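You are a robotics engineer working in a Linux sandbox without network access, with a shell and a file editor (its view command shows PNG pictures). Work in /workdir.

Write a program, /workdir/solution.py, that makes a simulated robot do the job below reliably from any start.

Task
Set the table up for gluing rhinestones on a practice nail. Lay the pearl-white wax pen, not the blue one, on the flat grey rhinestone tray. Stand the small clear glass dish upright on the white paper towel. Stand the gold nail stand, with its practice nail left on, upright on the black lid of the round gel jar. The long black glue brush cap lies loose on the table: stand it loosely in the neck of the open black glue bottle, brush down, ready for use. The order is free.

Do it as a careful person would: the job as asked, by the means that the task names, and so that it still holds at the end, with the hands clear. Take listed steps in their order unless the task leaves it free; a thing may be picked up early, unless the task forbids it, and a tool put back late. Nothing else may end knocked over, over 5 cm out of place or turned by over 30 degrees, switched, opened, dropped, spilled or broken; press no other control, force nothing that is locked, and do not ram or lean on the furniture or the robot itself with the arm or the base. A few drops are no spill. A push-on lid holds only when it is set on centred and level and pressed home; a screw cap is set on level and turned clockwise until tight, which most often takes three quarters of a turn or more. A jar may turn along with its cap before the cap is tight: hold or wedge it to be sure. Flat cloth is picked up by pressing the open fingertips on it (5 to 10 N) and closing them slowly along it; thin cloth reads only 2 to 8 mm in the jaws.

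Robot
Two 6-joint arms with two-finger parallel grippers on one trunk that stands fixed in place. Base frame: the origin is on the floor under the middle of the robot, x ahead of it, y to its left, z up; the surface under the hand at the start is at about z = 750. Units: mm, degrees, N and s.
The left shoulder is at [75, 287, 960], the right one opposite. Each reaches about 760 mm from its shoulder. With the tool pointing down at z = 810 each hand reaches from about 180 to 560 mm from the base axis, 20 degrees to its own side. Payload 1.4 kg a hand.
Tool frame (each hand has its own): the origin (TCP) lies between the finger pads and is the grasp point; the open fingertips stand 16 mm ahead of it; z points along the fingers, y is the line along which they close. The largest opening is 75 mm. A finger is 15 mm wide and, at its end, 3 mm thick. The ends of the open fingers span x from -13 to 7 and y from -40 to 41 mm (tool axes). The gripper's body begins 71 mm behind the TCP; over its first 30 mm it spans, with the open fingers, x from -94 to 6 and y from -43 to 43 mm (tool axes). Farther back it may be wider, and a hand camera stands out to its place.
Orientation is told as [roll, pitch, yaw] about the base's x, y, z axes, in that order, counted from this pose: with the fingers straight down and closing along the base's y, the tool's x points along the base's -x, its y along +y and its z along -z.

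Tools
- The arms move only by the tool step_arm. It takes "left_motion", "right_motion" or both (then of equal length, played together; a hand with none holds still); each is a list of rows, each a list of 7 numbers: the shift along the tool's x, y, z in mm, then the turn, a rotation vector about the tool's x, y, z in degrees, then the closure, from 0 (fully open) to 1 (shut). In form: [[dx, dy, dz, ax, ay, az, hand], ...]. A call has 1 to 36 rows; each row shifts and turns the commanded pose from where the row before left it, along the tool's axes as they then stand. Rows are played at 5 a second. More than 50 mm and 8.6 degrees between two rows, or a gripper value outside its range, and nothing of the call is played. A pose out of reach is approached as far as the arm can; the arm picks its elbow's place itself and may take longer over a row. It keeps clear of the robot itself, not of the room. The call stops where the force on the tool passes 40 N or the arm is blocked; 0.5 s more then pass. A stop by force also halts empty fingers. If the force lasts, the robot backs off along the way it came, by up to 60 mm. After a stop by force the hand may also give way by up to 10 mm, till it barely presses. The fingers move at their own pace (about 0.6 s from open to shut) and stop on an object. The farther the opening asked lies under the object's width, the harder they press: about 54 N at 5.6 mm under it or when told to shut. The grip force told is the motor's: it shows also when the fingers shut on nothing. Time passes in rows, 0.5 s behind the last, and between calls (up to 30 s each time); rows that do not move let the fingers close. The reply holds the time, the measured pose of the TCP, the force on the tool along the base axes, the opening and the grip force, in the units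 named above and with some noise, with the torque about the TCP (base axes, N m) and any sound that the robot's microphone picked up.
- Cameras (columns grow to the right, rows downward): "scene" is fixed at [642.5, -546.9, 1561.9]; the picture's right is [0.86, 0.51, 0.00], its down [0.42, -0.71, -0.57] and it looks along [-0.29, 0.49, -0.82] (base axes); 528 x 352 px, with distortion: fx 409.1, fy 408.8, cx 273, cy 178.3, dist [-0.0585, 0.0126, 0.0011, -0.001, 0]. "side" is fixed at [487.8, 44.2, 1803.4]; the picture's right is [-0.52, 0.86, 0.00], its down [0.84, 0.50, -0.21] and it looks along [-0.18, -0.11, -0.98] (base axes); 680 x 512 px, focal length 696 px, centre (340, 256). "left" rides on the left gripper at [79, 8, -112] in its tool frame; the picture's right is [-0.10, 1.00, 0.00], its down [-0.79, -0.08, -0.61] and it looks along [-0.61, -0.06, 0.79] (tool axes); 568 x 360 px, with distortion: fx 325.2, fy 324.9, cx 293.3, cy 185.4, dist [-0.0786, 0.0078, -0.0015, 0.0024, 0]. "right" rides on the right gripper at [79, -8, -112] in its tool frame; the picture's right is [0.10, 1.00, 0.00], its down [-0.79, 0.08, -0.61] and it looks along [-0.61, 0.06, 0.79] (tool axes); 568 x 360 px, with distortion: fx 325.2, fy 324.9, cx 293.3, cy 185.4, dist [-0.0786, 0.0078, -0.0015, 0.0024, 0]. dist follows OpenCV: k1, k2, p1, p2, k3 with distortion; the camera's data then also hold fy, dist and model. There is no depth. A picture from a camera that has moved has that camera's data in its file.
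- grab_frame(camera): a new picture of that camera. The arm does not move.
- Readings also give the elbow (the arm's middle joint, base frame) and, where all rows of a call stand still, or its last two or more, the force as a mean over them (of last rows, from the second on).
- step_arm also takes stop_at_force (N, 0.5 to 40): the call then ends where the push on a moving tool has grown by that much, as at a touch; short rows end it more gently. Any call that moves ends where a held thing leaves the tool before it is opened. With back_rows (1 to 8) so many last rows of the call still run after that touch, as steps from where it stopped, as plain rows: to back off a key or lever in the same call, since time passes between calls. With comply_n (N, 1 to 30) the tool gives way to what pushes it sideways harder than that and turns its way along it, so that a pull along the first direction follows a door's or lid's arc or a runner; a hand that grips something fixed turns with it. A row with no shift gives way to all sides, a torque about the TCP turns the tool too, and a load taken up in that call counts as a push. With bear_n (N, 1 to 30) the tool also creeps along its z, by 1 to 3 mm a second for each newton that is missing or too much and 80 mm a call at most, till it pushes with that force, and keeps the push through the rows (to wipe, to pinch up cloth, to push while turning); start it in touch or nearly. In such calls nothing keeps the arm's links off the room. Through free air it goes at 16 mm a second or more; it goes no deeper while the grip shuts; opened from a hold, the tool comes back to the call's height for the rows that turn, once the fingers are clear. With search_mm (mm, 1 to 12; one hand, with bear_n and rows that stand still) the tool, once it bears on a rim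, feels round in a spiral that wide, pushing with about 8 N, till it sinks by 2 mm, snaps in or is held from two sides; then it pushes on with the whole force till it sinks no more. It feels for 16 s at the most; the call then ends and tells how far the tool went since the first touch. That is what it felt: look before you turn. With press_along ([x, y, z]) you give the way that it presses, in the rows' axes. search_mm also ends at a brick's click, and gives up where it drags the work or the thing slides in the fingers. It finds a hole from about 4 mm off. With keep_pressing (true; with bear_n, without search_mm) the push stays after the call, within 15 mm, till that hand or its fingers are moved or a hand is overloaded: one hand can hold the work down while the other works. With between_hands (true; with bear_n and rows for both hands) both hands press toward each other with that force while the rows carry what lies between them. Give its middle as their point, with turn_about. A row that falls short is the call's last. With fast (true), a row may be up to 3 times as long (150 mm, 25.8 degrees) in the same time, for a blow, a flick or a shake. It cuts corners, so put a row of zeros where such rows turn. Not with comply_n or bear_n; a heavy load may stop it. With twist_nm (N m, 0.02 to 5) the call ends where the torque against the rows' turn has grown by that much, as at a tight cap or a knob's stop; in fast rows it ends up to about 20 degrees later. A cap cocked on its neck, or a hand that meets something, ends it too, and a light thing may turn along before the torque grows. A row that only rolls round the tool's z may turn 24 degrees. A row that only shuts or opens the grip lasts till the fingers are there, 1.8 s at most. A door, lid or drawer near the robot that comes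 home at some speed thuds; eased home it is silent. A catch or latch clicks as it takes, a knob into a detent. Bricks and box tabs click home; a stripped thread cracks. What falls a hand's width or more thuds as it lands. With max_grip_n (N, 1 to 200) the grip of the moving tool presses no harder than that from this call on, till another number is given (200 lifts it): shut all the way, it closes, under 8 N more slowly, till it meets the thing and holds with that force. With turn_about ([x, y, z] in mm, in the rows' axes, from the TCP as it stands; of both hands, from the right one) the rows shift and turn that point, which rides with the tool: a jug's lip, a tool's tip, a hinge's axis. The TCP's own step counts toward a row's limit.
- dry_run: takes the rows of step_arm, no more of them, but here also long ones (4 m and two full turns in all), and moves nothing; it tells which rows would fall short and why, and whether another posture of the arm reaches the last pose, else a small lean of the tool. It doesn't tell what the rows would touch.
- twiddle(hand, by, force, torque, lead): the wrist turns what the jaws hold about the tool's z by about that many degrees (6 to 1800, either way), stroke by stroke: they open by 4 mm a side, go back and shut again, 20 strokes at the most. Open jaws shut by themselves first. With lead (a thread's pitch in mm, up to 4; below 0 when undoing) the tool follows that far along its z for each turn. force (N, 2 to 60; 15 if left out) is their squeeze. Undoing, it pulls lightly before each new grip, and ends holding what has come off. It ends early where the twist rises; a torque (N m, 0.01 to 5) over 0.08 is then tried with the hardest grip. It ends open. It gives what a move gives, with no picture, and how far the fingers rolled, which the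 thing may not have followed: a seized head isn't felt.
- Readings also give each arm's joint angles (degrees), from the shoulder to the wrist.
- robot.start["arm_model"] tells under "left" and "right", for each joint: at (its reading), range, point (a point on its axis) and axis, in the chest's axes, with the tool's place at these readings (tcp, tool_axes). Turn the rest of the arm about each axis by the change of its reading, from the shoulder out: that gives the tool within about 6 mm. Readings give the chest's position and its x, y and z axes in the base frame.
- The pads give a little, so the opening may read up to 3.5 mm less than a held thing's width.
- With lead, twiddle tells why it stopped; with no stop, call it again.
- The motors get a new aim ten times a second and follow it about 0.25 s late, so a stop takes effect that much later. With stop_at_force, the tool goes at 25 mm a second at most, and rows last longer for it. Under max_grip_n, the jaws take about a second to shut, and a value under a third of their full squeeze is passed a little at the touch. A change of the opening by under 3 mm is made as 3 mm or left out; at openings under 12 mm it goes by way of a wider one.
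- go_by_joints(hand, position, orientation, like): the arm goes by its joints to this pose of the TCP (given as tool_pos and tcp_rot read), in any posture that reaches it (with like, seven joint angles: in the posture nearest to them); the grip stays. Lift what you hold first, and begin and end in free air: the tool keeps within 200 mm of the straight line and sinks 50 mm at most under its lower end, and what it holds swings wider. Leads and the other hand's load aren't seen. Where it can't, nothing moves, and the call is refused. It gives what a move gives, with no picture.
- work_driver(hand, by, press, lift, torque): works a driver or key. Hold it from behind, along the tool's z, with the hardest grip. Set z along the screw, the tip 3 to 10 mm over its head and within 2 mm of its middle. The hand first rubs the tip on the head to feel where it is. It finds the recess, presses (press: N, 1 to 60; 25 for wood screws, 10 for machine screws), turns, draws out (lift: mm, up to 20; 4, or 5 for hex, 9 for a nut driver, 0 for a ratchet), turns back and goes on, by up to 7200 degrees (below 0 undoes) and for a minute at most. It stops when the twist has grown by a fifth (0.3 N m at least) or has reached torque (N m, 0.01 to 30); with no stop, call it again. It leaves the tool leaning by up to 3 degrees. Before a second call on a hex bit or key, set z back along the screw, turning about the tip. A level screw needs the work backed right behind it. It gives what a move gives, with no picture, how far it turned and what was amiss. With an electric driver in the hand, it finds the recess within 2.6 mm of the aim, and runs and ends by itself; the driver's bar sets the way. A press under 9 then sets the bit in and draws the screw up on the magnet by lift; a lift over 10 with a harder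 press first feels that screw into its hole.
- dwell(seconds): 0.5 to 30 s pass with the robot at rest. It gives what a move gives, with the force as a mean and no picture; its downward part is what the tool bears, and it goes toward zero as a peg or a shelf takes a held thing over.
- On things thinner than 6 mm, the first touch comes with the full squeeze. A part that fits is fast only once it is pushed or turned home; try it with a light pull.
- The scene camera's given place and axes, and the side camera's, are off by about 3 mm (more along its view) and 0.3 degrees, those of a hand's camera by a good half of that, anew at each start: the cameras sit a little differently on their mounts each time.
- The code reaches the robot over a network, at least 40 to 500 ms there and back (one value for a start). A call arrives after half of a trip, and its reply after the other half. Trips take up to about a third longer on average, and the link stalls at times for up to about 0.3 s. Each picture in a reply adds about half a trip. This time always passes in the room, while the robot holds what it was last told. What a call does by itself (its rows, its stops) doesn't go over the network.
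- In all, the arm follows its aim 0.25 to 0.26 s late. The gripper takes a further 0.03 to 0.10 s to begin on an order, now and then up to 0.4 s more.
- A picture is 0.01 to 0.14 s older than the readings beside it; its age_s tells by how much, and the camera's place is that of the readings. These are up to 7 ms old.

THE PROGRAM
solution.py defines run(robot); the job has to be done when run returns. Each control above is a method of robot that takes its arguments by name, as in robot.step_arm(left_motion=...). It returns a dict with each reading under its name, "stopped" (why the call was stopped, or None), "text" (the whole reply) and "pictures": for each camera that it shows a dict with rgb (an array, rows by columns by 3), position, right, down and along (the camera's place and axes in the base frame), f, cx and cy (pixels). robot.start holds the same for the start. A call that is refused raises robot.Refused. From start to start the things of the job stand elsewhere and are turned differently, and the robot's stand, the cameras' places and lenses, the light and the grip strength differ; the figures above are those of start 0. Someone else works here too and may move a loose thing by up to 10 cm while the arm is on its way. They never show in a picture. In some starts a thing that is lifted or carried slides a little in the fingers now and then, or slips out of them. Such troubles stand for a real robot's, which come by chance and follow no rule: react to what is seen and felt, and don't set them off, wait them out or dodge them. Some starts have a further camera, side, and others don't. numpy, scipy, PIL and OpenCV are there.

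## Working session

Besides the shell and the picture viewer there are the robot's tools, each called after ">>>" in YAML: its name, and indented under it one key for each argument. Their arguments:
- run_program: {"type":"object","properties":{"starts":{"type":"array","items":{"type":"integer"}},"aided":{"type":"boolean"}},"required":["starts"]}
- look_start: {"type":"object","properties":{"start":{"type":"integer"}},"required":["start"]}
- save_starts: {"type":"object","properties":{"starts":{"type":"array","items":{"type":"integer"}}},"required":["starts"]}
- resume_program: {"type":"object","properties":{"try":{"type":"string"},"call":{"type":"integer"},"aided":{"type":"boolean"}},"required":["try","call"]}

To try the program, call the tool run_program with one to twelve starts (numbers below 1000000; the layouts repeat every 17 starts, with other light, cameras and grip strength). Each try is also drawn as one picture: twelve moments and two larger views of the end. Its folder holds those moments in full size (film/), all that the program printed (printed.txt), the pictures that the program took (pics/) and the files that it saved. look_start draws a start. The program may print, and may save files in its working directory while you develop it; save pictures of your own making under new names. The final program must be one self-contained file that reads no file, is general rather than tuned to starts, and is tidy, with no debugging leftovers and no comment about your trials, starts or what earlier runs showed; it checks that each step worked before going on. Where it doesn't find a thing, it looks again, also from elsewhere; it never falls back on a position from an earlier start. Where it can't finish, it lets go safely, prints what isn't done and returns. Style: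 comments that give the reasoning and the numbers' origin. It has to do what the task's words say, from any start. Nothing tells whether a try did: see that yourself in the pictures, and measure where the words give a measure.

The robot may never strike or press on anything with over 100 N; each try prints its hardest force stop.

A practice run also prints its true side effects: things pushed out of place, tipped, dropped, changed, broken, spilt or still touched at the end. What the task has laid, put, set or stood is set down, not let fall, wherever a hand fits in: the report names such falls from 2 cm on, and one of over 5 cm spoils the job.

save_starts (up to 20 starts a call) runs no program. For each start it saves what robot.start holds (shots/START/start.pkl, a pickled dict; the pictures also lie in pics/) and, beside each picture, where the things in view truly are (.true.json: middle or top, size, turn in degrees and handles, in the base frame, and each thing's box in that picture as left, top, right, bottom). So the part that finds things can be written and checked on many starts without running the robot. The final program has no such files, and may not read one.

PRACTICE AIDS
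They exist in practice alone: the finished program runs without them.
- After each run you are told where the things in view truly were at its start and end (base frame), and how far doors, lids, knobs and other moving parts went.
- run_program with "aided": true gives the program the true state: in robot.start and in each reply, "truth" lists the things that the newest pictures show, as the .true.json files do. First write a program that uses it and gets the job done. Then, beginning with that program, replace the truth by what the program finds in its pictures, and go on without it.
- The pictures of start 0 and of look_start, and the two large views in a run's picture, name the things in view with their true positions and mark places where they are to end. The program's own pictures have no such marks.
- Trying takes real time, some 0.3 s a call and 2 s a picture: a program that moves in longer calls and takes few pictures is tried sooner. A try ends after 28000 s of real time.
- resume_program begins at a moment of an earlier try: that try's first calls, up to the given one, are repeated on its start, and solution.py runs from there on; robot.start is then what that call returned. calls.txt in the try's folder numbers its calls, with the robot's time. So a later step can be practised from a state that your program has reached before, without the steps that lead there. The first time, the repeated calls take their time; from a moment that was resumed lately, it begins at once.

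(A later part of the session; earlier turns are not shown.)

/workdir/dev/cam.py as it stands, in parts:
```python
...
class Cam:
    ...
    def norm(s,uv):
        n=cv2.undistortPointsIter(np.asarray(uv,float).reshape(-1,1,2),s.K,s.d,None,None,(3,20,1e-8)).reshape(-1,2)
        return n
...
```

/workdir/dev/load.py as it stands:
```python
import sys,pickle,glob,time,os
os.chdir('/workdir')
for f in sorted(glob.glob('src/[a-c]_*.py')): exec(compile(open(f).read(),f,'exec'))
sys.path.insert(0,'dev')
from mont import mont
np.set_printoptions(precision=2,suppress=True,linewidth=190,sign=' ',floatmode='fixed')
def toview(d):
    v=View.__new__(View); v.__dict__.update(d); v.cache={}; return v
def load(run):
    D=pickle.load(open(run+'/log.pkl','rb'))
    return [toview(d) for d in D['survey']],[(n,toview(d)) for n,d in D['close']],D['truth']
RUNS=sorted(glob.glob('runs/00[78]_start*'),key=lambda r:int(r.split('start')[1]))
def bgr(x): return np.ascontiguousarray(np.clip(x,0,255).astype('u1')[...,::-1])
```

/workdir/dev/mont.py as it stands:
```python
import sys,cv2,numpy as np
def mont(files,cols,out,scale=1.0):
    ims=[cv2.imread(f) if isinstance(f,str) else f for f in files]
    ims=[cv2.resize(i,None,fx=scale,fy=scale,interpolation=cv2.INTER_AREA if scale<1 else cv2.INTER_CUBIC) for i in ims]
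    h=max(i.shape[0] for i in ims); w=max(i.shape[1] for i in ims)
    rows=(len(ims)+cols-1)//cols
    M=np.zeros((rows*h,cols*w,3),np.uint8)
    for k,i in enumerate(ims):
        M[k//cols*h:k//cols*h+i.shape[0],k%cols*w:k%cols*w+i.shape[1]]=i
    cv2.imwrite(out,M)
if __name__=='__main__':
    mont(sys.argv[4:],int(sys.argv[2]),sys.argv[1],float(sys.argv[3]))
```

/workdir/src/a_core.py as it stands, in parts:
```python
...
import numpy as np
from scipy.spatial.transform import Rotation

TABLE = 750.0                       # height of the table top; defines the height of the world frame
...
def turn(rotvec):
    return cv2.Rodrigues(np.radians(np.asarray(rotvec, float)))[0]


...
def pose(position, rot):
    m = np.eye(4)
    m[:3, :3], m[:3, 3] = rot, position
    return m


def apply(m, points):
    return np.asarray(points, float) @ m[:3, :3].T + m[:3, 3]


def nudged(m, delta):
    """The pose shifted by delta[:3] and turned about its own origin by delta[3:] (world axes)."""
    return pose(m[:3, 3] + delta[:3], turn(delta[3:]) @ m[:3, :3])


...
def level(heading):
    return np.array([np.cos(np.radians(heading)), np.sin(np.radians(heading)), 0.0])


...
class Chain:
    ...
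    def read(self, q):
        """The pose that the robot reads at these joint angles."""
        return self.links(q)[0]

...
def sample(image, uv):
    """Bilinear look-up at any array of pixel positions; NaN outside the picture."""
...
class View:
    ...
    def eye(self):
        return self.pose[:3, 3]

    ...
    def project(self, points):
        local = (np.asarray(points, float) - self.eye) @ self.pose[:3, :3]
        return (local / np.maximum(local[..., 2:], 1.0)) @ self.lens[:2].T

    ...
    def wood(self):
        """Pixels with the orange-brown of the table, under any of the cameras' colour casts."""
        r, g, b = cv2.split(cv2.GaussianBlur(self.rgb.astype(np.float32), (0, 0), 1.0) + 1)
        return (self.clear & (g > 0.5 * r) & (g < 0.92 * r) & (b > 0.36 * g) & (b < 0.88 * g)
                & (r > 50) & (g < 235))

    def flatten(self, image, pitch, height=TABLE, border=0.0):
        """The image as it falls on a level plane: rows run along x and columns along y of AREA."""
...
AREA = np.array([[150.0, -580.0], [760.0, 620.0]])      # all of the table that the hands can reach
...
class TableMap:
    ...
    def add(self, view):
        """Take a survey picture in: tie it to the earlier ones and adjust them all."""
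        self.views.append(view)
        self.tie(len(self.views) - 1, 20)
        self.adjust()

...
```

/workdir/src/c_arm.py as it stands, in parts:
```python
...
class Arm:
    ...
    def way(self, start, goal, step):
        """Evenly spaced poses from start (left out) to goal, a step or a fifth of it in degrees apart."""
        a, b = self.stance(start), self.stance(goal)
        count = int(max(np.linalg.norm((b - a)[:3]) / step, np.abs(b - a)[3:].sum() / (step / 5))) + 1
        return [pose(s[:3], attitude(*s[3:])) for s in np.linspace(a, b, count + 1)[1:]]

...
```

View /workdir/v/a.png

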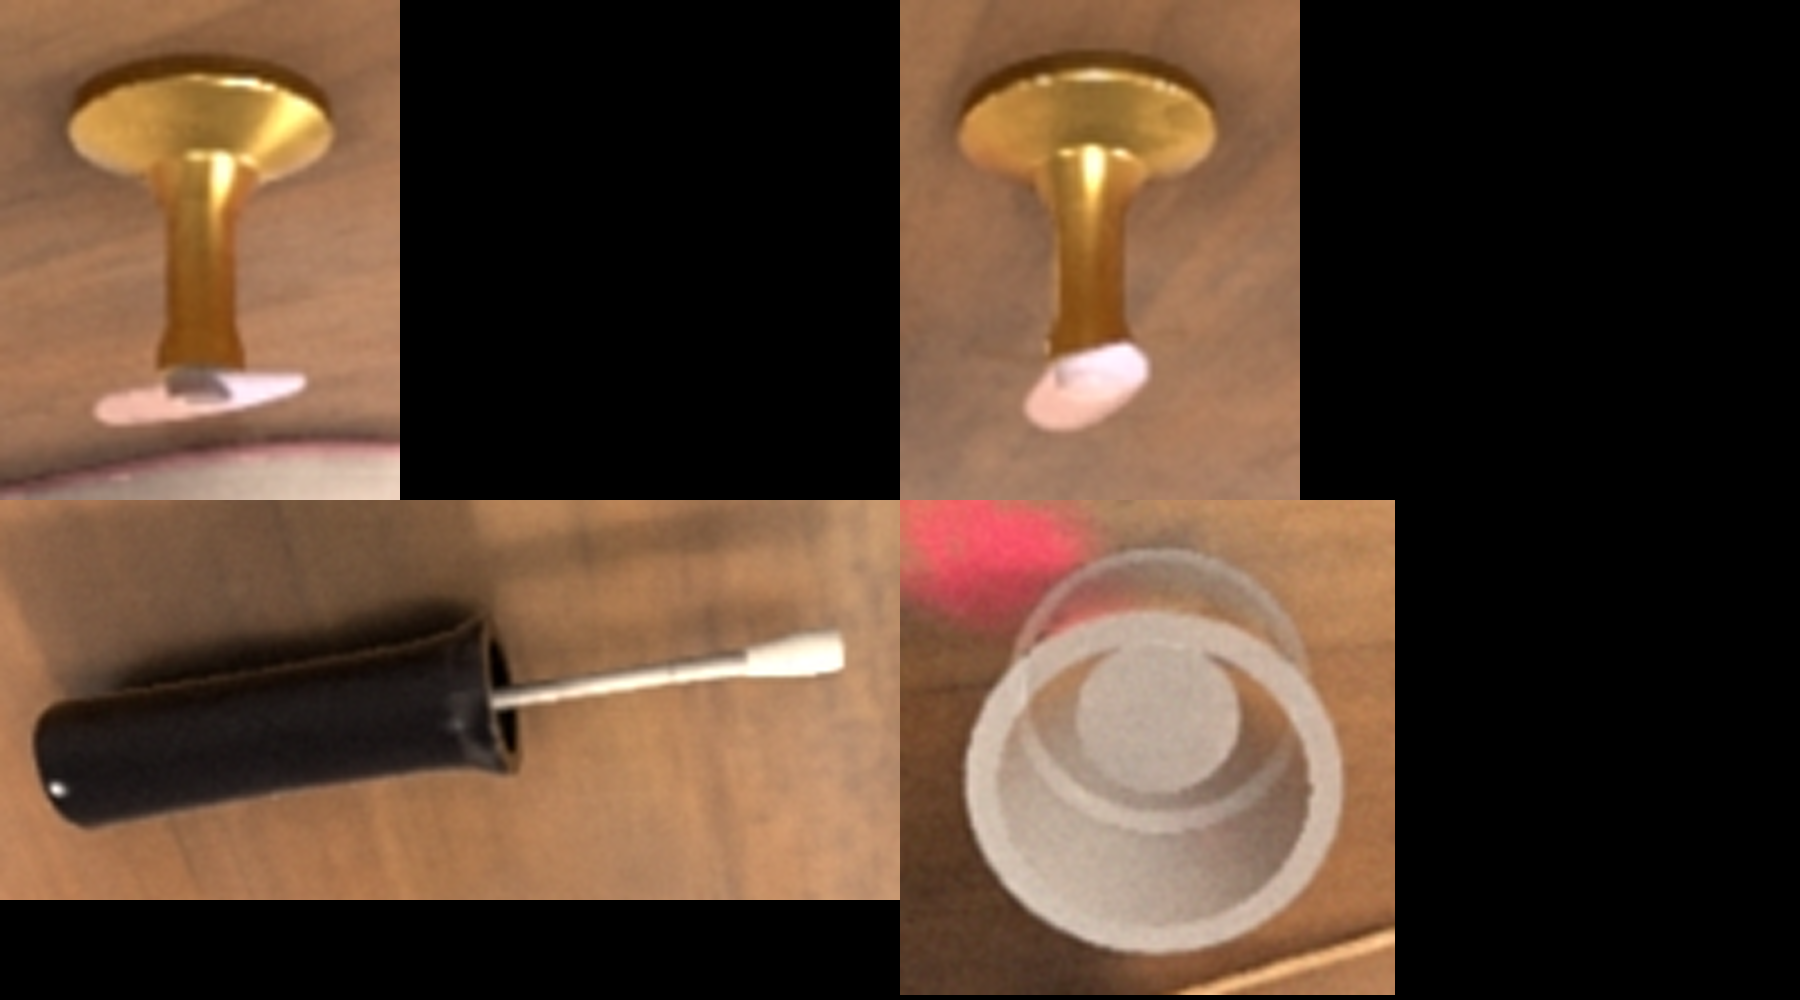

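View /workdir/v/b.png

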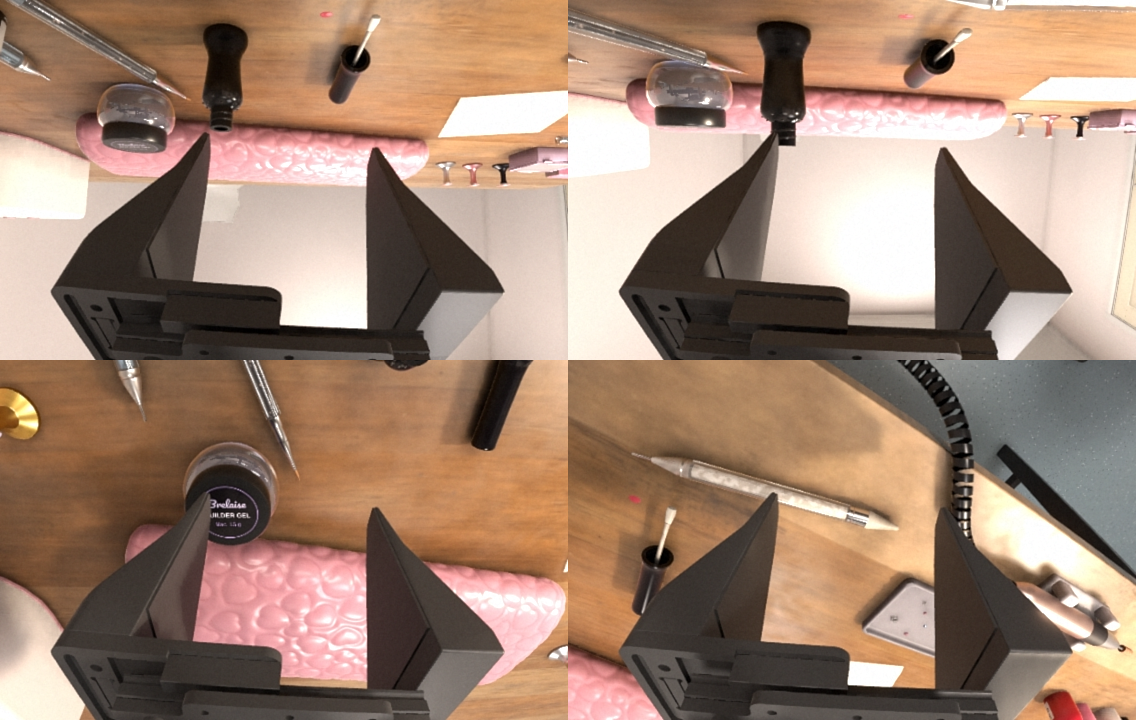

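```bash
cd /workdir; cat > dev/v2.py <<'E'
exec(open('/workdir/dev/load.py').read())
def tones(v):
    log=np.log(cv2.GaussianBlur(v.rgb.astype('f4'),(0,0),0.6)+6)
    f=np.dstack([log[...,1],log[...,2]-log[...,0],log[...,1]-(log[...,0]+log[...,2])/2])
    w=cv2.erode(v.wood().astype('f4'),np.ones((5,5)))[...,None]
    sm=cv2.resize(np.dstack([f*w,w]),None,fx=.125,fy=.125,interpolation=cv2.INTER_AREA)
    sm=cv2.GaussianBlur(sm,(0,0),4)+0.01*sm.mean((0,1))
    return f-cv2.resize(sm[...,:3]/sm[...,3:],f.shape[1::-1])
def disc(c,r,z): return np.array([[c[0]+r*np.cos(a)*k,c[1]+r*np.sin(a)*k,z] for a in np.arange(0,6.28,0.8) for k in (0.5,1)])
def bar(t,s,z,off=0): return np.array([[*(np.array(t['centre'][:2])+k*level(t['yaw']+off)[:2]),z] for k in s])
R={}
for run in RUNS:
    S,C,T=load(run); c=lambda n:T[n]['centre']
    pts={'pen':bar(T['pearl wax pen'],range(-45,46,10),757),'blue':bar(T['blue wax pen'],range(-45,46,10),758),'liner':bar(T['liner brush'],range(-45,46,10),757),
     'tray':disc(c('rhinestone tray'),20,754),'towel':disc(c('paper towel'),35,751),'dish':disc(c('dappen dish'),12,765),'dishrim':disc(c('dappen dish'),19,778)[1::2],'stand':disc(c('gold nail stand'),12,754)[1::2],
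     'nail':disc(c('gold nail stand'),2,785),'lid':disc(c('gel jar lid'),22,794)[1::2],'jar':disc(c('gel jar lid'),20,765),'bottle':disc(c('nail glue bottle'),4,775),'cap':bar(T['glue brush cap'],range(5,40,5),760,-90),'brush':bar(T['glue brush cap'],[-44,-41],759,-90),'stem':bar(T['glue brush cap'],range(-35,-15,5),759,-90),
     'wood':np.r_[disc(c('dappen dish'),32,750)[1::2],disc(c('gold nail stand'),30,750)[1::2],disc(c('nail glue bottle'),26,750)[1::2]]}
    for v in S+[x[1] for x in C]:
        f=tones(v); f[~v.clear]=np.nan
        for n,p in pts.items():
            if np.linalg.norm(p.mean(0)-v.eye)<400: R.setdefault(n,[]).append(sample(f,v.project(p)))
for n,x in R.items():
    x=np.concatenate(x); x=x[np.isfinite(x).all(1)]
    print(n.ljust(8),len(x),*[np.percentile(x[:,k],[3,15,50,85,97]) for k in range(3)])
E
python dev/v2.py
```

```text
pen      812 [-0.17  0.18  0.43  0.73  0.85] [ 0.20  0.29  0.42  0.56  0.64] [-0.04 -0.03 -0.02 -0.01  0.01]
tray     1369 [-0.05  0.11  0.20  0.28  0.36] [ 0.30  0.37  0.54  0.63  0.67] [-0.08 -0.08 -0.06 -0.04 -0.03]
brush    180 [ 0.10  0.23  0.51  0.69  0.78] [ 0.17  0.26  0.43  0.52  0.60] [-0.03 -0.03 -0.01 -0.00  0.02]
stem     360 [-0.17 -0.01  0.25  0.52  0.64] [ 0.01  0.11  0.30  0.45  0.50] [-0.04 -0.03 -0.02 -0.00  0.01]
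dishrim  405 [-0.05  0.07  0.25  0.40  0.54] [ 0.03  0.18  0.35  0.47  0.57] [-0.05 -0.03 -0.02 -0.01  0.00]
blue     529 [-1.10 -0.09  0.27  0.54  0.82] [ 0.25  0.39  0.59  0.67  0.72] [-0.04 -0.02 -0.01  0.01  0.02]
liner    795 [-0.49 -0.17  0.15  0.42  0.61] [ 0.19  0.32  0.47  0.55  0.60] [-0.06 -0.04 -0.02 -0.00  0.01]
lid      728 [-0.86 -0.75 -0.53 -0.13  0.22] [ 0.23  0.38  0.54  0.62  0.68] [-0.19 -0.12 -0.05 -0.01  0.01]
bottle   1466 [-2.04 -1.73 -1.30 -0.75 -0.24] [-0.42 -0.11  0.26  0.52  0.61] [-0.08 -0.05 -0.03  0.00  0.05]
stand    334 [-0.30  0.05  0.28  0.74  1.01] [-0.73 -0.36 -0.20  0.38  0.62] [-0.11 -0.07  0.15  0.19  0.22]
nail     771 [ 0.32  0.53  0.68  0.77  0.80] [ 0.28  0.37  0.45  0.51  0.57] [-0.11 -0.10 -0.08 -0.07 -0.05]
jar      1485 [-1.23 -0.94 -0.51  0.19  0.53] [ 0.10  0.31  0.56  0.65  0.71] [-0.15 -0.10 -0.05 -0.01  0.01]
cap      658 [-1.84 -1.65 -1.39 -0.67  0.13] [ 0.15  0.35  0.50  0.62  0.71] [-0.14 -0.11 -0.08 -0.04 -0.03]
dish     742 [-0.15  0.01  0.24  0.36  0.43] [ 0.14  0.25  0.38  0.49  0.56] [-0.05 -0.04 -0.02 -0.01 -0.00]
towel    1155 [ 0.39  0.51  0.65  0.77  0.86] [ 0.35  0.45  0.59  0.69  0.75] [-0.04 -0.03 -0.01  0.00  0.02]
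wood     1190 [-1.31 -0.18 -0.00  0.08  0.19] [-0.11 -0.05  0.01  0.10  0.47] [-0.06 -0.02 -0.00  0.01  0.02]
```

```bash
cd /workdir; cat > src/b_things.py <<'E'


# ---------------------------------------------------------------------------------------------
# Colours. They are judged against the wood nearby, which takes out the light and the camera's cast.
# ---------------------------------------------------------------------------------------------

def tones(view):
    """Log brightness, blueness and greenness of each pixel, less those of the wood around it."""
    r, g, b = cv2.split(np.log(cv2.GaussianBlur(view.rgb.astype(np.float32), (0, 0), 0.6) + 6))
    wood = cv2.erode(view.wood().astype(np.float32), np.ones((5, 5)))
    tone = np.dstack([g, b - r, g - (r + b) / 2, np.ones_like(g)])
    around = cv2.resize(tone * wood[..., None], None, fx=1 / 8, fy=1 / 8, interpolation=cv2.INTER_AREA)
    around = cv2.GaussianBlur(around, (0, 0), 4) + 0.01 * around.mean((0, 1)) + 1e-9
    return cv2.split(tone[..., :3] - cv2.resize(around[..., :3] / around[..., 3:], g.shape[::-1]))


def likeness(view, colour):
    """How much each pixel is of that colour, 0 to 1; NaN where the hand is in the way.

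    Each limit lies half way between the wood (0, 0, 0) and the thing as measured in pictures:
    white (0.5, 0.45, 0), grey (0.2, 0.5, -0.05), black (-1.3, 0.4, -0.05), the glossy lid
    (-0.5, 0.55, -0.05), gold (0.3, -0.2, 0.15). The pink cushion has a greenness under -0.15.
    """
    if colour not in view.cache:
        bright, blue, green = tones(view)

        def over(value, limit, softness):
            return 0.5 + 0.5 * np.tanh((value - limit) / softness)

        neutral = over(blue, 0.18, 0.1) * over(green, -0.13, 0.04)
        image = {"pale": neutral * over(bright, -0.3, 0.15),
                 "white": neutral * over(bright - blue, -0.2, 0.2),
                 "grey": neutral * over(bright, -0.4, 0.15) * over(blue - bright, 0.1, 0.15),
                 "black": over(-bright, 0.6, 0.25),
                 "dark": np.maximum(over(-bright, 0.7, 0.2), over(blue, 0.25, 0.1) * over(-bright, 0.15, 0.15)),
                 "gold": over(green, 0.06, 0.04),
                 "wood": over(-np.abs(blue), -0.17, 0.05) * over(-np.abs(green), -0.05, 0.02) * over(bright, -0.8, 0.2)}
        view.cache[colour] = np.where(view.clear, image[colour], np.nan).astype(np.float32)
    return view.cache[colour]


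# ---------------------------------------------------------------------------------------------
# The things of the job: convex pieces, each with its colour (None: too changeable to be of use).
# ---------------------------------------------------------------------------------------------

def lathe(colour, *profile, lying=False):
    """A round body through (place along the axis, radius) pairs; the axis is z, or x if it lies."""
    around = np.linspace(0, 2 * np.pi, 24, endpoint=False)
    rings = [np.c_[r * np.cos(around), r * np.sin(around), np.full(24, s)] for s, r in profile]
    return [(colour, np.roll(np.r_[a, b], int(lying), 1)) for a, b in zip(rings, rings[1:])]


def slab(colour, length, width, height):
    corners = np.array([[x, y, z] for x in (-0.5, 0.5) for y in (-0.5, 0.5) for z in (0, 1)])
    return [(colour, corners * [length, width, height])]


def stencil(pieces, project, shape, colour):
    """A mask of where pieces of that colour (or all of them) show; later pieces cover earlier ones."""
    mask = np.zeros(shape, np.uint8)
    for own, points in pieces:
        hull = cv2.convexHull(np.clip(project(points) * 16, -1e6, 1e6).astype(np.int32))
        cv2.fillConvexPoly(mask, hull, int(colour in (own, "all")), shift=4)
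    return mask


class Thing:
    """A thing's shape and its pose as last seen."""

    def __init__(self, name, pieces, heights, period=None, rest=0.0):
        self.name, self.pieces, self.pose = name, pieces, None
        self.heights = heights      # of the cross-sections by which it is searched for
        self.period = period        # the turn on the table after which it looks the same; None if round
        self.rest = rest            # height of its origin over what it rests on
        self.points = np.concatenate([points for _, points in pieces])
        self.colours = sorted({colour for colour, _ in pieces if colour})

    @property
    def place(self):
        return self.pose[:3, 3]

    def resting(self, x, y, yaw):
        return pose([x, y, TABLE + self.rest], turn([0, 0, yaw]))

    def candidates(self, views, near=None, count=3):
        """The likeliest poses on the table: its cross-sections are slid over the views' fused top view."""
        pitch, size = 2.0, 101
        layers = []
        for height in self.heights:
            cut = [(c, p) for c, p in self.pieces if p[:, 2].min() <= height - self.rest <= p[:, 2].max()]
            for colour in {c for c, _ in cut if c}:
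                layers.append((cut, colour, fuse(views, colour, pitch, TABLE + height)))
        yaws = np.arange(0, self.period, 4) if self.period else [0]
        scores = np.zeros((len(yaws), *layers[0][2].shape), np.float32)
        for score, yaw in zip(scores, yaws):
            axes = turn([0, 0, yaw])[[1, 0]].T / pitch
            for cut, colour, top in layers:
                inside, body = (stencil(cut, lambda p: 0.9 * p @ axes + size // 2, (size, size), c) for c in (colour, "all"))
                ring = cv2.dilate(inside, np.ones((9, 9))) * (1 - cv2.dilate(body, np.ones((3, 3))))
                score += cv2.filter2D(top, -1, inside / inside.sum() - ring / ring.sum())
        best = scores.max(0)
        places = AREA[0] + pitch * np.dstack(np.indices(best.shape))
        if near is not None:
            best[np.linalg.norm(places - near[:2], axis=2) > 130] = -9
        found = []
        for _ in range(count):
            cell = np.unravel_index(best.argmax(), best.shape)
            found.append(self.resting(*places[cell], yaws[scores[(slice(None), *cell)].argmax()]))
            best[np.linalg.norm(places - places[cell], axis=2) < 25] = -9
        return found

    def shown(self, view, at):
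        """The share of the thing that the view shows."""
        seen = sample(view.clear.astype(np.float32), view.project(apply(at, self.points)))
        return np.nan_to_num(seen).mean()

    def fit(self, views, start, freedom=None):
        """The pose near start at which its outline best covers its colours, and how well it does.

        freedom holds the allowed nudges as rows; if left out, the thing slides on a level surface.
        """
        if freedom is None:
            freedom = np.eye(6)[[0, 1, 5] if self.period else [0, 1]]
        fine, windows = 3, []       # masks are drawn three times as fine as the picture
        for view in views:
            outline = view.project(apply(start, self.points))
            scale = view.lens[0, 0] / np.linalg.norm(start[:3, 3] - view.eye)       # pixels a mm
            low = np.maximum(outline.min(0) - 12 * scale, 0)
            high = np.minimum(outline.max(0) + 12 * scale, view.clear.shape[::-1])
            if (high - low).min() > 4:
                grid = np.dstack(np.meshgrid(*(np.arange(a, b, 1 / fine) for a, b in zip(low, high))))
                windows += [(view, low, scale, colour, sample(likeness(view, colour), grid)) for colour in self.colours]
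        votes = [np.nan_to_num(image - 0.5) for *_, image in windows]

        def masks(at, only=None):
            for view, low, _, colour, image in windows:
                yield stencil(self.pieces, lambda p: (view.project(apply(at, p)) - low) * fine, image.shape, only or colour)

        def cost(x):
            at = nudged(start, x @ freedom)
            return 20 * x @ x - sum(cv2.mean(v, m)[0] * cv2.countNonZero(m) for v, m in zip(votes, masks(at)))

        x = np.zeros(len(freedom))
        for stride in (2.5, 0.7):
            simplex = x + stride * np.eye(len(x) + 1, len(x), -1)
            x = minimize(cost, x, method="Nelder-Mead", options={"initial_simplex": simplex, "xatol": 0.08, "fatol": np.inf}).x
        best = nudged(start, x @ freedom)
        # The quality is how much more of the colour there is on the thing than in a 4 mm band round it.
        on, off = {colour: [] for colour in self.colours}, {colour: [] for colour in self.colours}
        for (_, _, scale, colour, image), mask, body in zip(windows, masks(best), masks(best, "all")):
            band = cv2.distanceTransform(1 - mask, cv2.DIST_L2, 3) < 4 * scale * fine
            on[colour].append(image[(mask > 0) & np.isfinite(image)])
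            off[colour].append(image[band & (body == 0) & np.isfinite(image)])

        def share(values):
            values = np.concatenate(values + [[]])
            return values.sum() / (len(values) + 20 * fine ** 2)

        return best, np.mean([share(on[colour]) - share(off[colour]) for colour in self.colours])

    def search(self, views, near=None):
        """The best of the candidates, each fitted in the nearest views that show it, and its quality."""
        results = []
        for start in self.candidates(views, near):
            ranked = sorted(views, key=lambda v: np.linalg.norm(v.eye - start[:3, 3]) / (self.shown(v, start) + 0.01) ** 2)
            results.append(self.fit(ranked[:4], start))
        return sorted(results, key=lambda result: -result[1])


def fuse(views, colour, pitch, height):
    """The views' mean likeness to the colour on a level plane, near views counting most."""
    total, weight = 0, 0.05
    for view in views:
        flat = view.flatten(likeness(view, colour), pitch, height, np.nan)
        x, y = (AREA[0, k] + pitch * np.arange(flat.shape[k]) - view.eye[k] for k in (0, 1))
        near = np.isfinite(flat) * 300 ** 2 / (np.add.outer(x * x, y * y) + (view.eye[2] - height) ** 2)
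        total, weight = total + np.nan_to_num(flat) * near, weight + near
    return (total / weight).astype(np.float32)


def make_things():
    """Sizes are measured from close pictures; origins lie under the middle, or on the axis if it lies."""
    return [
        Thing("pen", lathe("white", (-70, 1.5), (-54, 4.8), (54, 4.8), (70, 1.5), lying=True), [5], 180, 5.0),
        Thing("tray", slab("grey", 89, 61, 8), [5], 180),
        Thing("dish", lathe("pale", (0, 17.5), (14, 19), (28, 20.8)), [8, 26]),
        Thing("towel", slab("white", 112, 112, 1), [1], 90),
        Thing("stand", lathe(None, (0, 16), (2.5, 16)) + lathe("gold", (2.5, 16), (6, 6)) + lathe(None, (6, 4.5), (32, 4.5))
              + lathe(None, (32, 9), (36, 9)), [4]),
        Thing("jar", lathe(None, (0, 26), (8, 30), (24, 30), (32, 25)) + lathe("dark", (32, 25.5), (45, 25.5)), [40]),
        Thing("cap", lathe("black", (47.5, 6.8), (46, 7.3), (0, 7.4), (-5.5, 9), lying=True)
              + lathe("pale", (-5.5, 1.3), (-37, 1.3), (-47.5, 2.0), lying=True), [8.5], 360, 8.5),
        Thing("bottle", lathe("black", (0, 13), (7, 13.5), (19, 9.8), (39, 11), (45, 7), (48, 5.3), (57, 5.3)), [4, 25, 42]),
    ]
E
sed -i 's/^from scipy.spatial.transform import Rotation/from scipy.optimize import minimize\nfrom scipy.spatial.transform import Rotation/' src/a_core.py
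cat >> dev/load.py <<'E'
NAMES=dict(pen='pearl wax pen',tray='rhinestone tray',dish='dappen dish',towel='paper towel',stand='gold nail stand',jar='gel jar lid',cap='glue brush cap',bottle='nail glue bottle')
def overlay(v,t,at,size=130,zoom=2.5):
    c=v.project(at[:3,3]+[0,0,t.points[:,2].mean()]); lo=c-size/2
    im=cv2.warpAffine(v.rgb,np.array([[zoom,0,-lo[0]*zoom],[0,zoom,-lo[1]*zoom]]),(int(size*zoom),)*2,flags=cv2.INTER_CUBIC)[...,::-1].copy()
    for col in t.colours:
        m=stencil(t.pieces,lambda p:(v.project(apply(at,p))-lo)*zoom,im.shape[:2],col)
        cv2.drawContours(im,cv2.findContours(m,cv2.RETR_LIST,cv2.CHAIN_APPROX_NONE)[0],-1,(0,255,0),1)
    return im
E
cat > dev/t_det.py <<'E'
exec(open('/workdir/dev/load.py').read())
from multiprocessing import Pool
cv2.setNumThreads(1)
only=sys.argv[1:]
def one(run):
    S,C,T=load(run); out={}; ims=[]
    for t in make_things():
        if only and t.name not in only: continue
        t0=time.time(); res=t.search(S); dt=time.time()-t0
        tr=np.array(T[NAMES[t.name]]['centre'][:2]); good=[r for r in res if np.linalg.norm(r[0][:2,3]-tr)<15]; bad=[r for r in res if np.linalg.norm(r[0][:2,3]-tr)>=15]
        g=good[0] if good else None; cl=[]
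        for n,v in C:
            if n==NAMES[t.name] and g is not None:
                p,q=t.fit([v],g[0]); cl+=[*(p[:2,3]-g[0][:2,3]),q]; ims.append(overlay(v,t,p,260 if t.name in('pen','towel','tray') else 130,1.0 if t.name in('pen','towel','tray') else 2))
        out[t.name]=f"{run[-3:]} {g[0][:2,3]-tr if g else None} q {g[1] if g else 0:.2f} false {bad[0][1] if bad else 0:.2f} at {(bad[0][0][:2,3]-T['gold nail stand']['centre'][:2]).round() if bad else ''} close {np.array(cl)} {dt:.1f}s"
    return out,ims
if __name__=='__main__':
    R=Pool(2).map(one,RUNS)
    for n in R[0][0]:
        print(n)
        for r in R: print('  ',r[0][n])
    k=len(R[0][1]); mont(sum([r[1] for r in R[:(4 if k>4 else 20)]],[]),k if k>4 else 6,'v/a.png')
E
python dev/t_det.py
```

```text
pen
   t18 None q 0.00 false 0.43 at [ -17.00 -260.00] close [] 1.6s
   t19 [ 9.42  3.27] q 0.50 false 0.19 at [ 110.00  496.00] close [ 1.36  0.32  0.50] 1.7s
   t20 [-5.73 -1.71] q 0.45 false 0.44 at [ -3.00 346.00] close [-1.30 -0.08  0.59] 1.6s
   t21 [-4.74  0.43] q 0.46 false 0.40 at [-34.00 372.00] close [-0.88  0.13  0.64] 1.6s
   t22 [-1.72  0.83] q 0.55 false 0.46 at [ 110.00 -309.00] close [-0.54  0.25  0.56] 1.4s
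   t23 [ 1.95  3.04] q 0.45 false 0.22 at [  51.00  524.00] close [-0.55  1.13  0.48] 2.4s
   t24 [-6.30 -0.91] q 0.53 false 0.44 at [ -2.00 378.00] close [-1.21  0.03  0.59] 1.5s
   t25 None q 0.00 false 0.27 at [  46.00  526.00] close [] 1.6s
   t26 None q 0.00 false 0.47 at [ 111.00 -298.00] close [] 1.5s
tray
   t18 [-2.82  0.65] q 0.79 false 0.46 at [-227.00   -4.00] close [ 0.27  0.68  0.79] 1.3s
   t19 [-2.04 -0.03] q 0.75 false 0.29 at [-300.00  520.00] close [ 0.02  0.58  0.78] 2.2s
   t20 [ 1.88 -3.90] q 0.72 false 0.35 at [-56.00 471.00] close [ 0.02  0.56  0.75] 1.6s
   t21 [ 2.85 -1.70] q 0.75 false 0.39 at [-41.00 474.00] close [-0.45  0.57  0.76] 1.7s
   t22 [ 3.07  0.13] q 0.79 false 0.46 at [-211.00 -265.00] close [-0.10 -0.13  0.79] 1.2s
   t23 [ 2.58 -2.14] q 0.77 false 0.29 at [-288.00  517.00] close [-0.07  0.48  0.79] 1.4s
   t24 [ 0.12 -2.74] q 0.76 false 0.28 at [-291.00  516.00] close [-0.73  0.62  0.76] 1.5s
   t25 [-0.50 -0.47] q 0.76 false 0.42 at [-20.00 992.00] close [-0.28  0.65  0.76] 1.5s
   t26 [-1.01 -0.99] q 0.68 false 0.50 at [-229.00   69.00] close [-0.48  0.50  0.73] 1.5s
dish
   t18 [-3.70  1.26] q 0.57 false 0.27 at [-214.00   22.00] close [-0.42 -0.22  0.69] 0.7s
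   t19 [-2.71  0.27] q 0.61 false 0.31 at [-273.00  535.00] close [-0.51 -0.27  0.62] 0.9s
   t20 [ 4.31 -2.89] q 0.52 false 0.45 at [-32.00 810.00] close [-0.25 -0.29  0.64] 1.2s
   t21 [ 2.64 -1.67] q 0.57 false 0.42 at [-30.00 802.00] close [-0.63  0.42  0.65] 0.9s
   t22 [ 3.75  0.72] q 0.55 false 0.41 at [-219.00 -238.00] close [-0.78 -0.36  0.54] 1.1s
   t23 [ 1.77 -1.78] q 0.62 false 0.42 at [-37.00 811.00] close [-0.55  0.05  0.67] 0.9s
   t24 [-0.29 -1.80] q 0.37 false 0.44 at [-39.00 811.00] close [-0.70 -1.30  0.62] 0.9s
   t25 [-0.39  0.75] q 0.42 false 0.35 at [-36.00 809.00] close [-0.00 -0.81  0.62] 0.8s
   t26 None q 0.00 false 0.45 at [-35.00 808.00] close [] 0.8s
towel
   t18 [-2.21  2.61] q 0.64 false 0.26 at [ 194.00 -116.00] close [-0.68 -0.13  0.68] 0.9s
   t19 [-8.36 -2.07] q 0.66 false 0.25 at [ 197.00 -115.00] close [ 0.79  0.50  0.60] 1.0s
   t20 [-3.86 -6.99] q 0.59 false 0.25 at [ 195.00 -123.00] close [ 0.33  0.05  0.59] 1.3s
   t21 [-3.90 -3.91] q 0.60 false 0.35 at [ 156.00  991.00] close [ 1.00  0.44  0.56] 0.8s
   t22 [-3.30 -2.74] q 0.62 false 0.03 at [ 259.00  897.00] close [ 0.37  0.61  0.47] 1.1s
   t23 [-2.93 -2.87] q 0.56 false 0.25 at [ 202.00 -117.00] close [ 0.26  0.44  0.56] 0.8s
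   t24 [-6.64 -5.06] q 0.57 false 0.25 at [ 199.00 -117.00] close [ 0.98  0.71  0.57] 0.8s
   t25 [-7.19 -2.89] q 0.64 false 0.35 at [ 147.00  993.00] close [ 0.85  0.50  0.58] 0.8s
   t26 [ 0.40 -0.45] q 0.51 false 0.21 at [ 192.00 -121.00] close [-1.28 -0.27  0.63] 0.8s
stand
   t18 [-0.51  2.64] q 0.70 false 0.47 at [ -56.00 -230.00] close [ 0.13 -0.35  0.68] 0.7s
   t19 [-1.68  1.53] q 0.67 false 0.32 at [ -48.00 -229.00] close [ 0.23 -0.16  0.69] 0.8s
   t20 [-3.58 -3.31] q 0.71 false 0.41 at [ -52.00 -236.00] close [ 0.13 -0.49  0.70] 1.0s
   t21 [-2.36 -0.07] q 0.72 false 0.11 at [  21.00  230.00] close [ 0.14 -0.66  0.69] 0.8s
   t22 [-2.87 -0.42] q 0.76 false 0.44 at [ -83.00 -215.00] close [ 0.40 -0.72  0.69] 1.0s
   t23 [ 3.12 -0.11] q 0.64 false 0.21 at [ -45.00 -233.00] close [-0.14 -0.52  0.63] 0.8s
   t24 [-0.92 -1.33] q 0.67 false 0.37 at [ -47.00 -233.00] close [ 0.19 -0.44  0.69] 0.7s
   t25 [-3.19  2.22] q 0.66 false 0.11 at [-23.00 230.00] close [ 0.16 -0.88  0.65] 0.8s
   t26 [-3.00 -0.22] q 0.69 false 0.42 at [ -63.00 -218.00] close [-0.55 -0.86  0.70] 0.7s
jar
   t18 [-1.37  2.51] q 0.53 false 0.48 at [-48.00 833.00] close [ 0.20 -0.07  0.77] 1.0s
   t19 [-2.30  1.14] q 0.65 false 0.42 at [ -79.00 -205.00] close [ 0.49 -0.13  0.60] 0.7s
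   t20 [-2.42 -4.64] q 0.69 false 0.42 at [ -83.00 -212.00] close [ 0.53  0.30  0.70] 0.8s
   t21 [-1.34 -1.84] q 0.57 false 0.33 at [ -40.00 -173.00] close [ 0.48  0.00  0.74] 0.8s
   t22 [-1.62 -2.10] q 0.71 false 0.38 at [-234.00 -286.00] close [ 0.69  0.50  0.70] 0.9s
   t23 [ 2.01 -0.64] q 0.66 false 0.48 at [-305.00 -103.00] close [ 0.55  0.17  0.63] 0.8s
   t24 [-1.43 -1.91] q 0.67 false 0.41 at [ -79.00 -210.00] close [ 0.46  0.07  0.64] 0.8s
   t25 [-2.68  0.46] q 0.59 false 0.36 at [ -55.00 -206.00] close [ 0.28  0.20  0.73] 0.8s
   t26 None q 0.00 false 0.54 at [ -72.00 -207.00] close [] 0.7s
cap
   t18 [-3.78  1.38] q 0.58 false 0.21 at [ 119.00 -216.00] close [ 0.61  0.22  0.66] 5.2s
   t19 [-3.70  0.26] q 0.56 false 0.31 at [ 157.00  813.00] close [ 0.31  0.14  0.67] 4.1s
   t20 [-1.79 -3.85] q 0.54 false 0.26 at [ 166.00  805.00] close [ 0.11 -0.09  0.66] 3.8s
   t21 [-0.09 -1.79] q 0.50 false 0.32 at [ 164.00  808.00] close [ 0.39  0.22  0.66] 4.0s
   t22 [ 0.16 -0.78] q 0.63 false 0.19 at [-45.00 389.00] close [-0.07 -0.10  0.65] 4.3s
   t23 [ 1.68 -1.60] q 0.55 false 0.31 at [ 160.00  810.00] close [ 0.14  0.29  0.67] 4.1s
   t24 [-2.61 -2.45] q 0.55 false 0.29 at [ 159.00  808.00] close [ 0.22 -0.14  0.67] 3.8s
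   t25 [-3.79 -0.37] q 0.51 false 0.36 at [ 160.00  810.00] close [ 0.49  0.31  0.65] 4.0s
   t26 [-2.67 -0.91] q 0.64 false 0.20 at [-30.00 835.00] close [ 0.40 -0.34  0.67] 3.5s
bottle
   t18 [-1.47  2.15] q 0.74 false 0.46 at [-67.00  95.00] close [ 0.10  0.01  0.75  0.29  0.24  0.77] 0.7s
   t19 [-1.38  0.22] q 0.77 false 0.57 at [-209.00 -260.00] close [ 0.21  0.03  0.71  0.05  0.25  0.79] 0.6s
   t20 [-0.70 -4.24] q 0.77 false 0.60 at [-214.00 -259.00] close [ 0.01  0.11  0.74  0.14  0.14  0.76] 0.9s
   t21 [ 0.20 -1.58] q 0.75 false 0.48 at [-66.00  93.00] close [ 0.11 -0.15  0.72  0.06  0.07  0.73] 0.6s
   t22 [ 0.60 -0.27] q 0.78 false 0.48 at [-66.00  93.00] close [ 0.24 -0.08  0.75  0.32  0.39  0.82] 0.5s
   t23 [ 2.70 -1.12] q 0.76 false 0.52 at [-207.00 -258.00] close [ 0.26  0.14  0.74  0.42  0.15  0.76] 0.6s
   t24 [-0.56 -2.47] q 0.76 false 0.51 at [-210.00 -261.00] close [ 0.10  0.27  0.71  0.14  0.12  0.76] 0.6s
   t25 [-1.81  0.34] q 0.74 false 0.51 at [-216.00 -210.00] close [ 0.16  0.41  0.74  0.33  0.03  0.75] 0.5s
   t26 [-2.11 -1.24] q 0.74 false 0.50 at [-69.00  95.00] close [-0.04 -0.13  0.67  0.31  0.18  0.75] 0.6s
```

```bash
cd /workdir; cat > dev/v3.py <<'E'
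exec(open('/workdir/dev/load.py').read())
out=[]
for run in [r for r in RUNS if r[-2:] in ('24','25','26')]:
    S,C,T=load(run)
    st=[]
    for v in S:
        im=v.rgb.astype('f4'); im[~v.clear]=np.nan
        st.append(v.flatten(im,2.0,760,np.nan))
    out.append(bgr(np.nan_to_num(np.nanmedian(st,0)))[:230])
    out.append((np.dstack([fuse(S,'wood',2.0,751),fuse(S,'white',2.0,755),fuse(S,'pale',2.0,764)])[:230]*255).astype('u1'))
mont(out,2,'v/a.png',1.4)
ims=[]
for run in [r for r in RUNS if r[-2:] in ('24','26')]:
    S,C,T=load(run); t=make_things()[2]; at=t.resting(*T['dappen dish']['centre'][:2],0)
    V=sorted(S,key=lambda v: np.linalg.norm(v.eye - at[:3, 3]) / (t.shown(v, at) + 0.01) ** 2)[:5]+[C[0][1]]
    ims+=[overlay(v,t,at,130,2) for v in V]
mont(ims,6,'v/b.png')
E
python dev/v3.py 2>/dev/null
```

```text
(no output)
```

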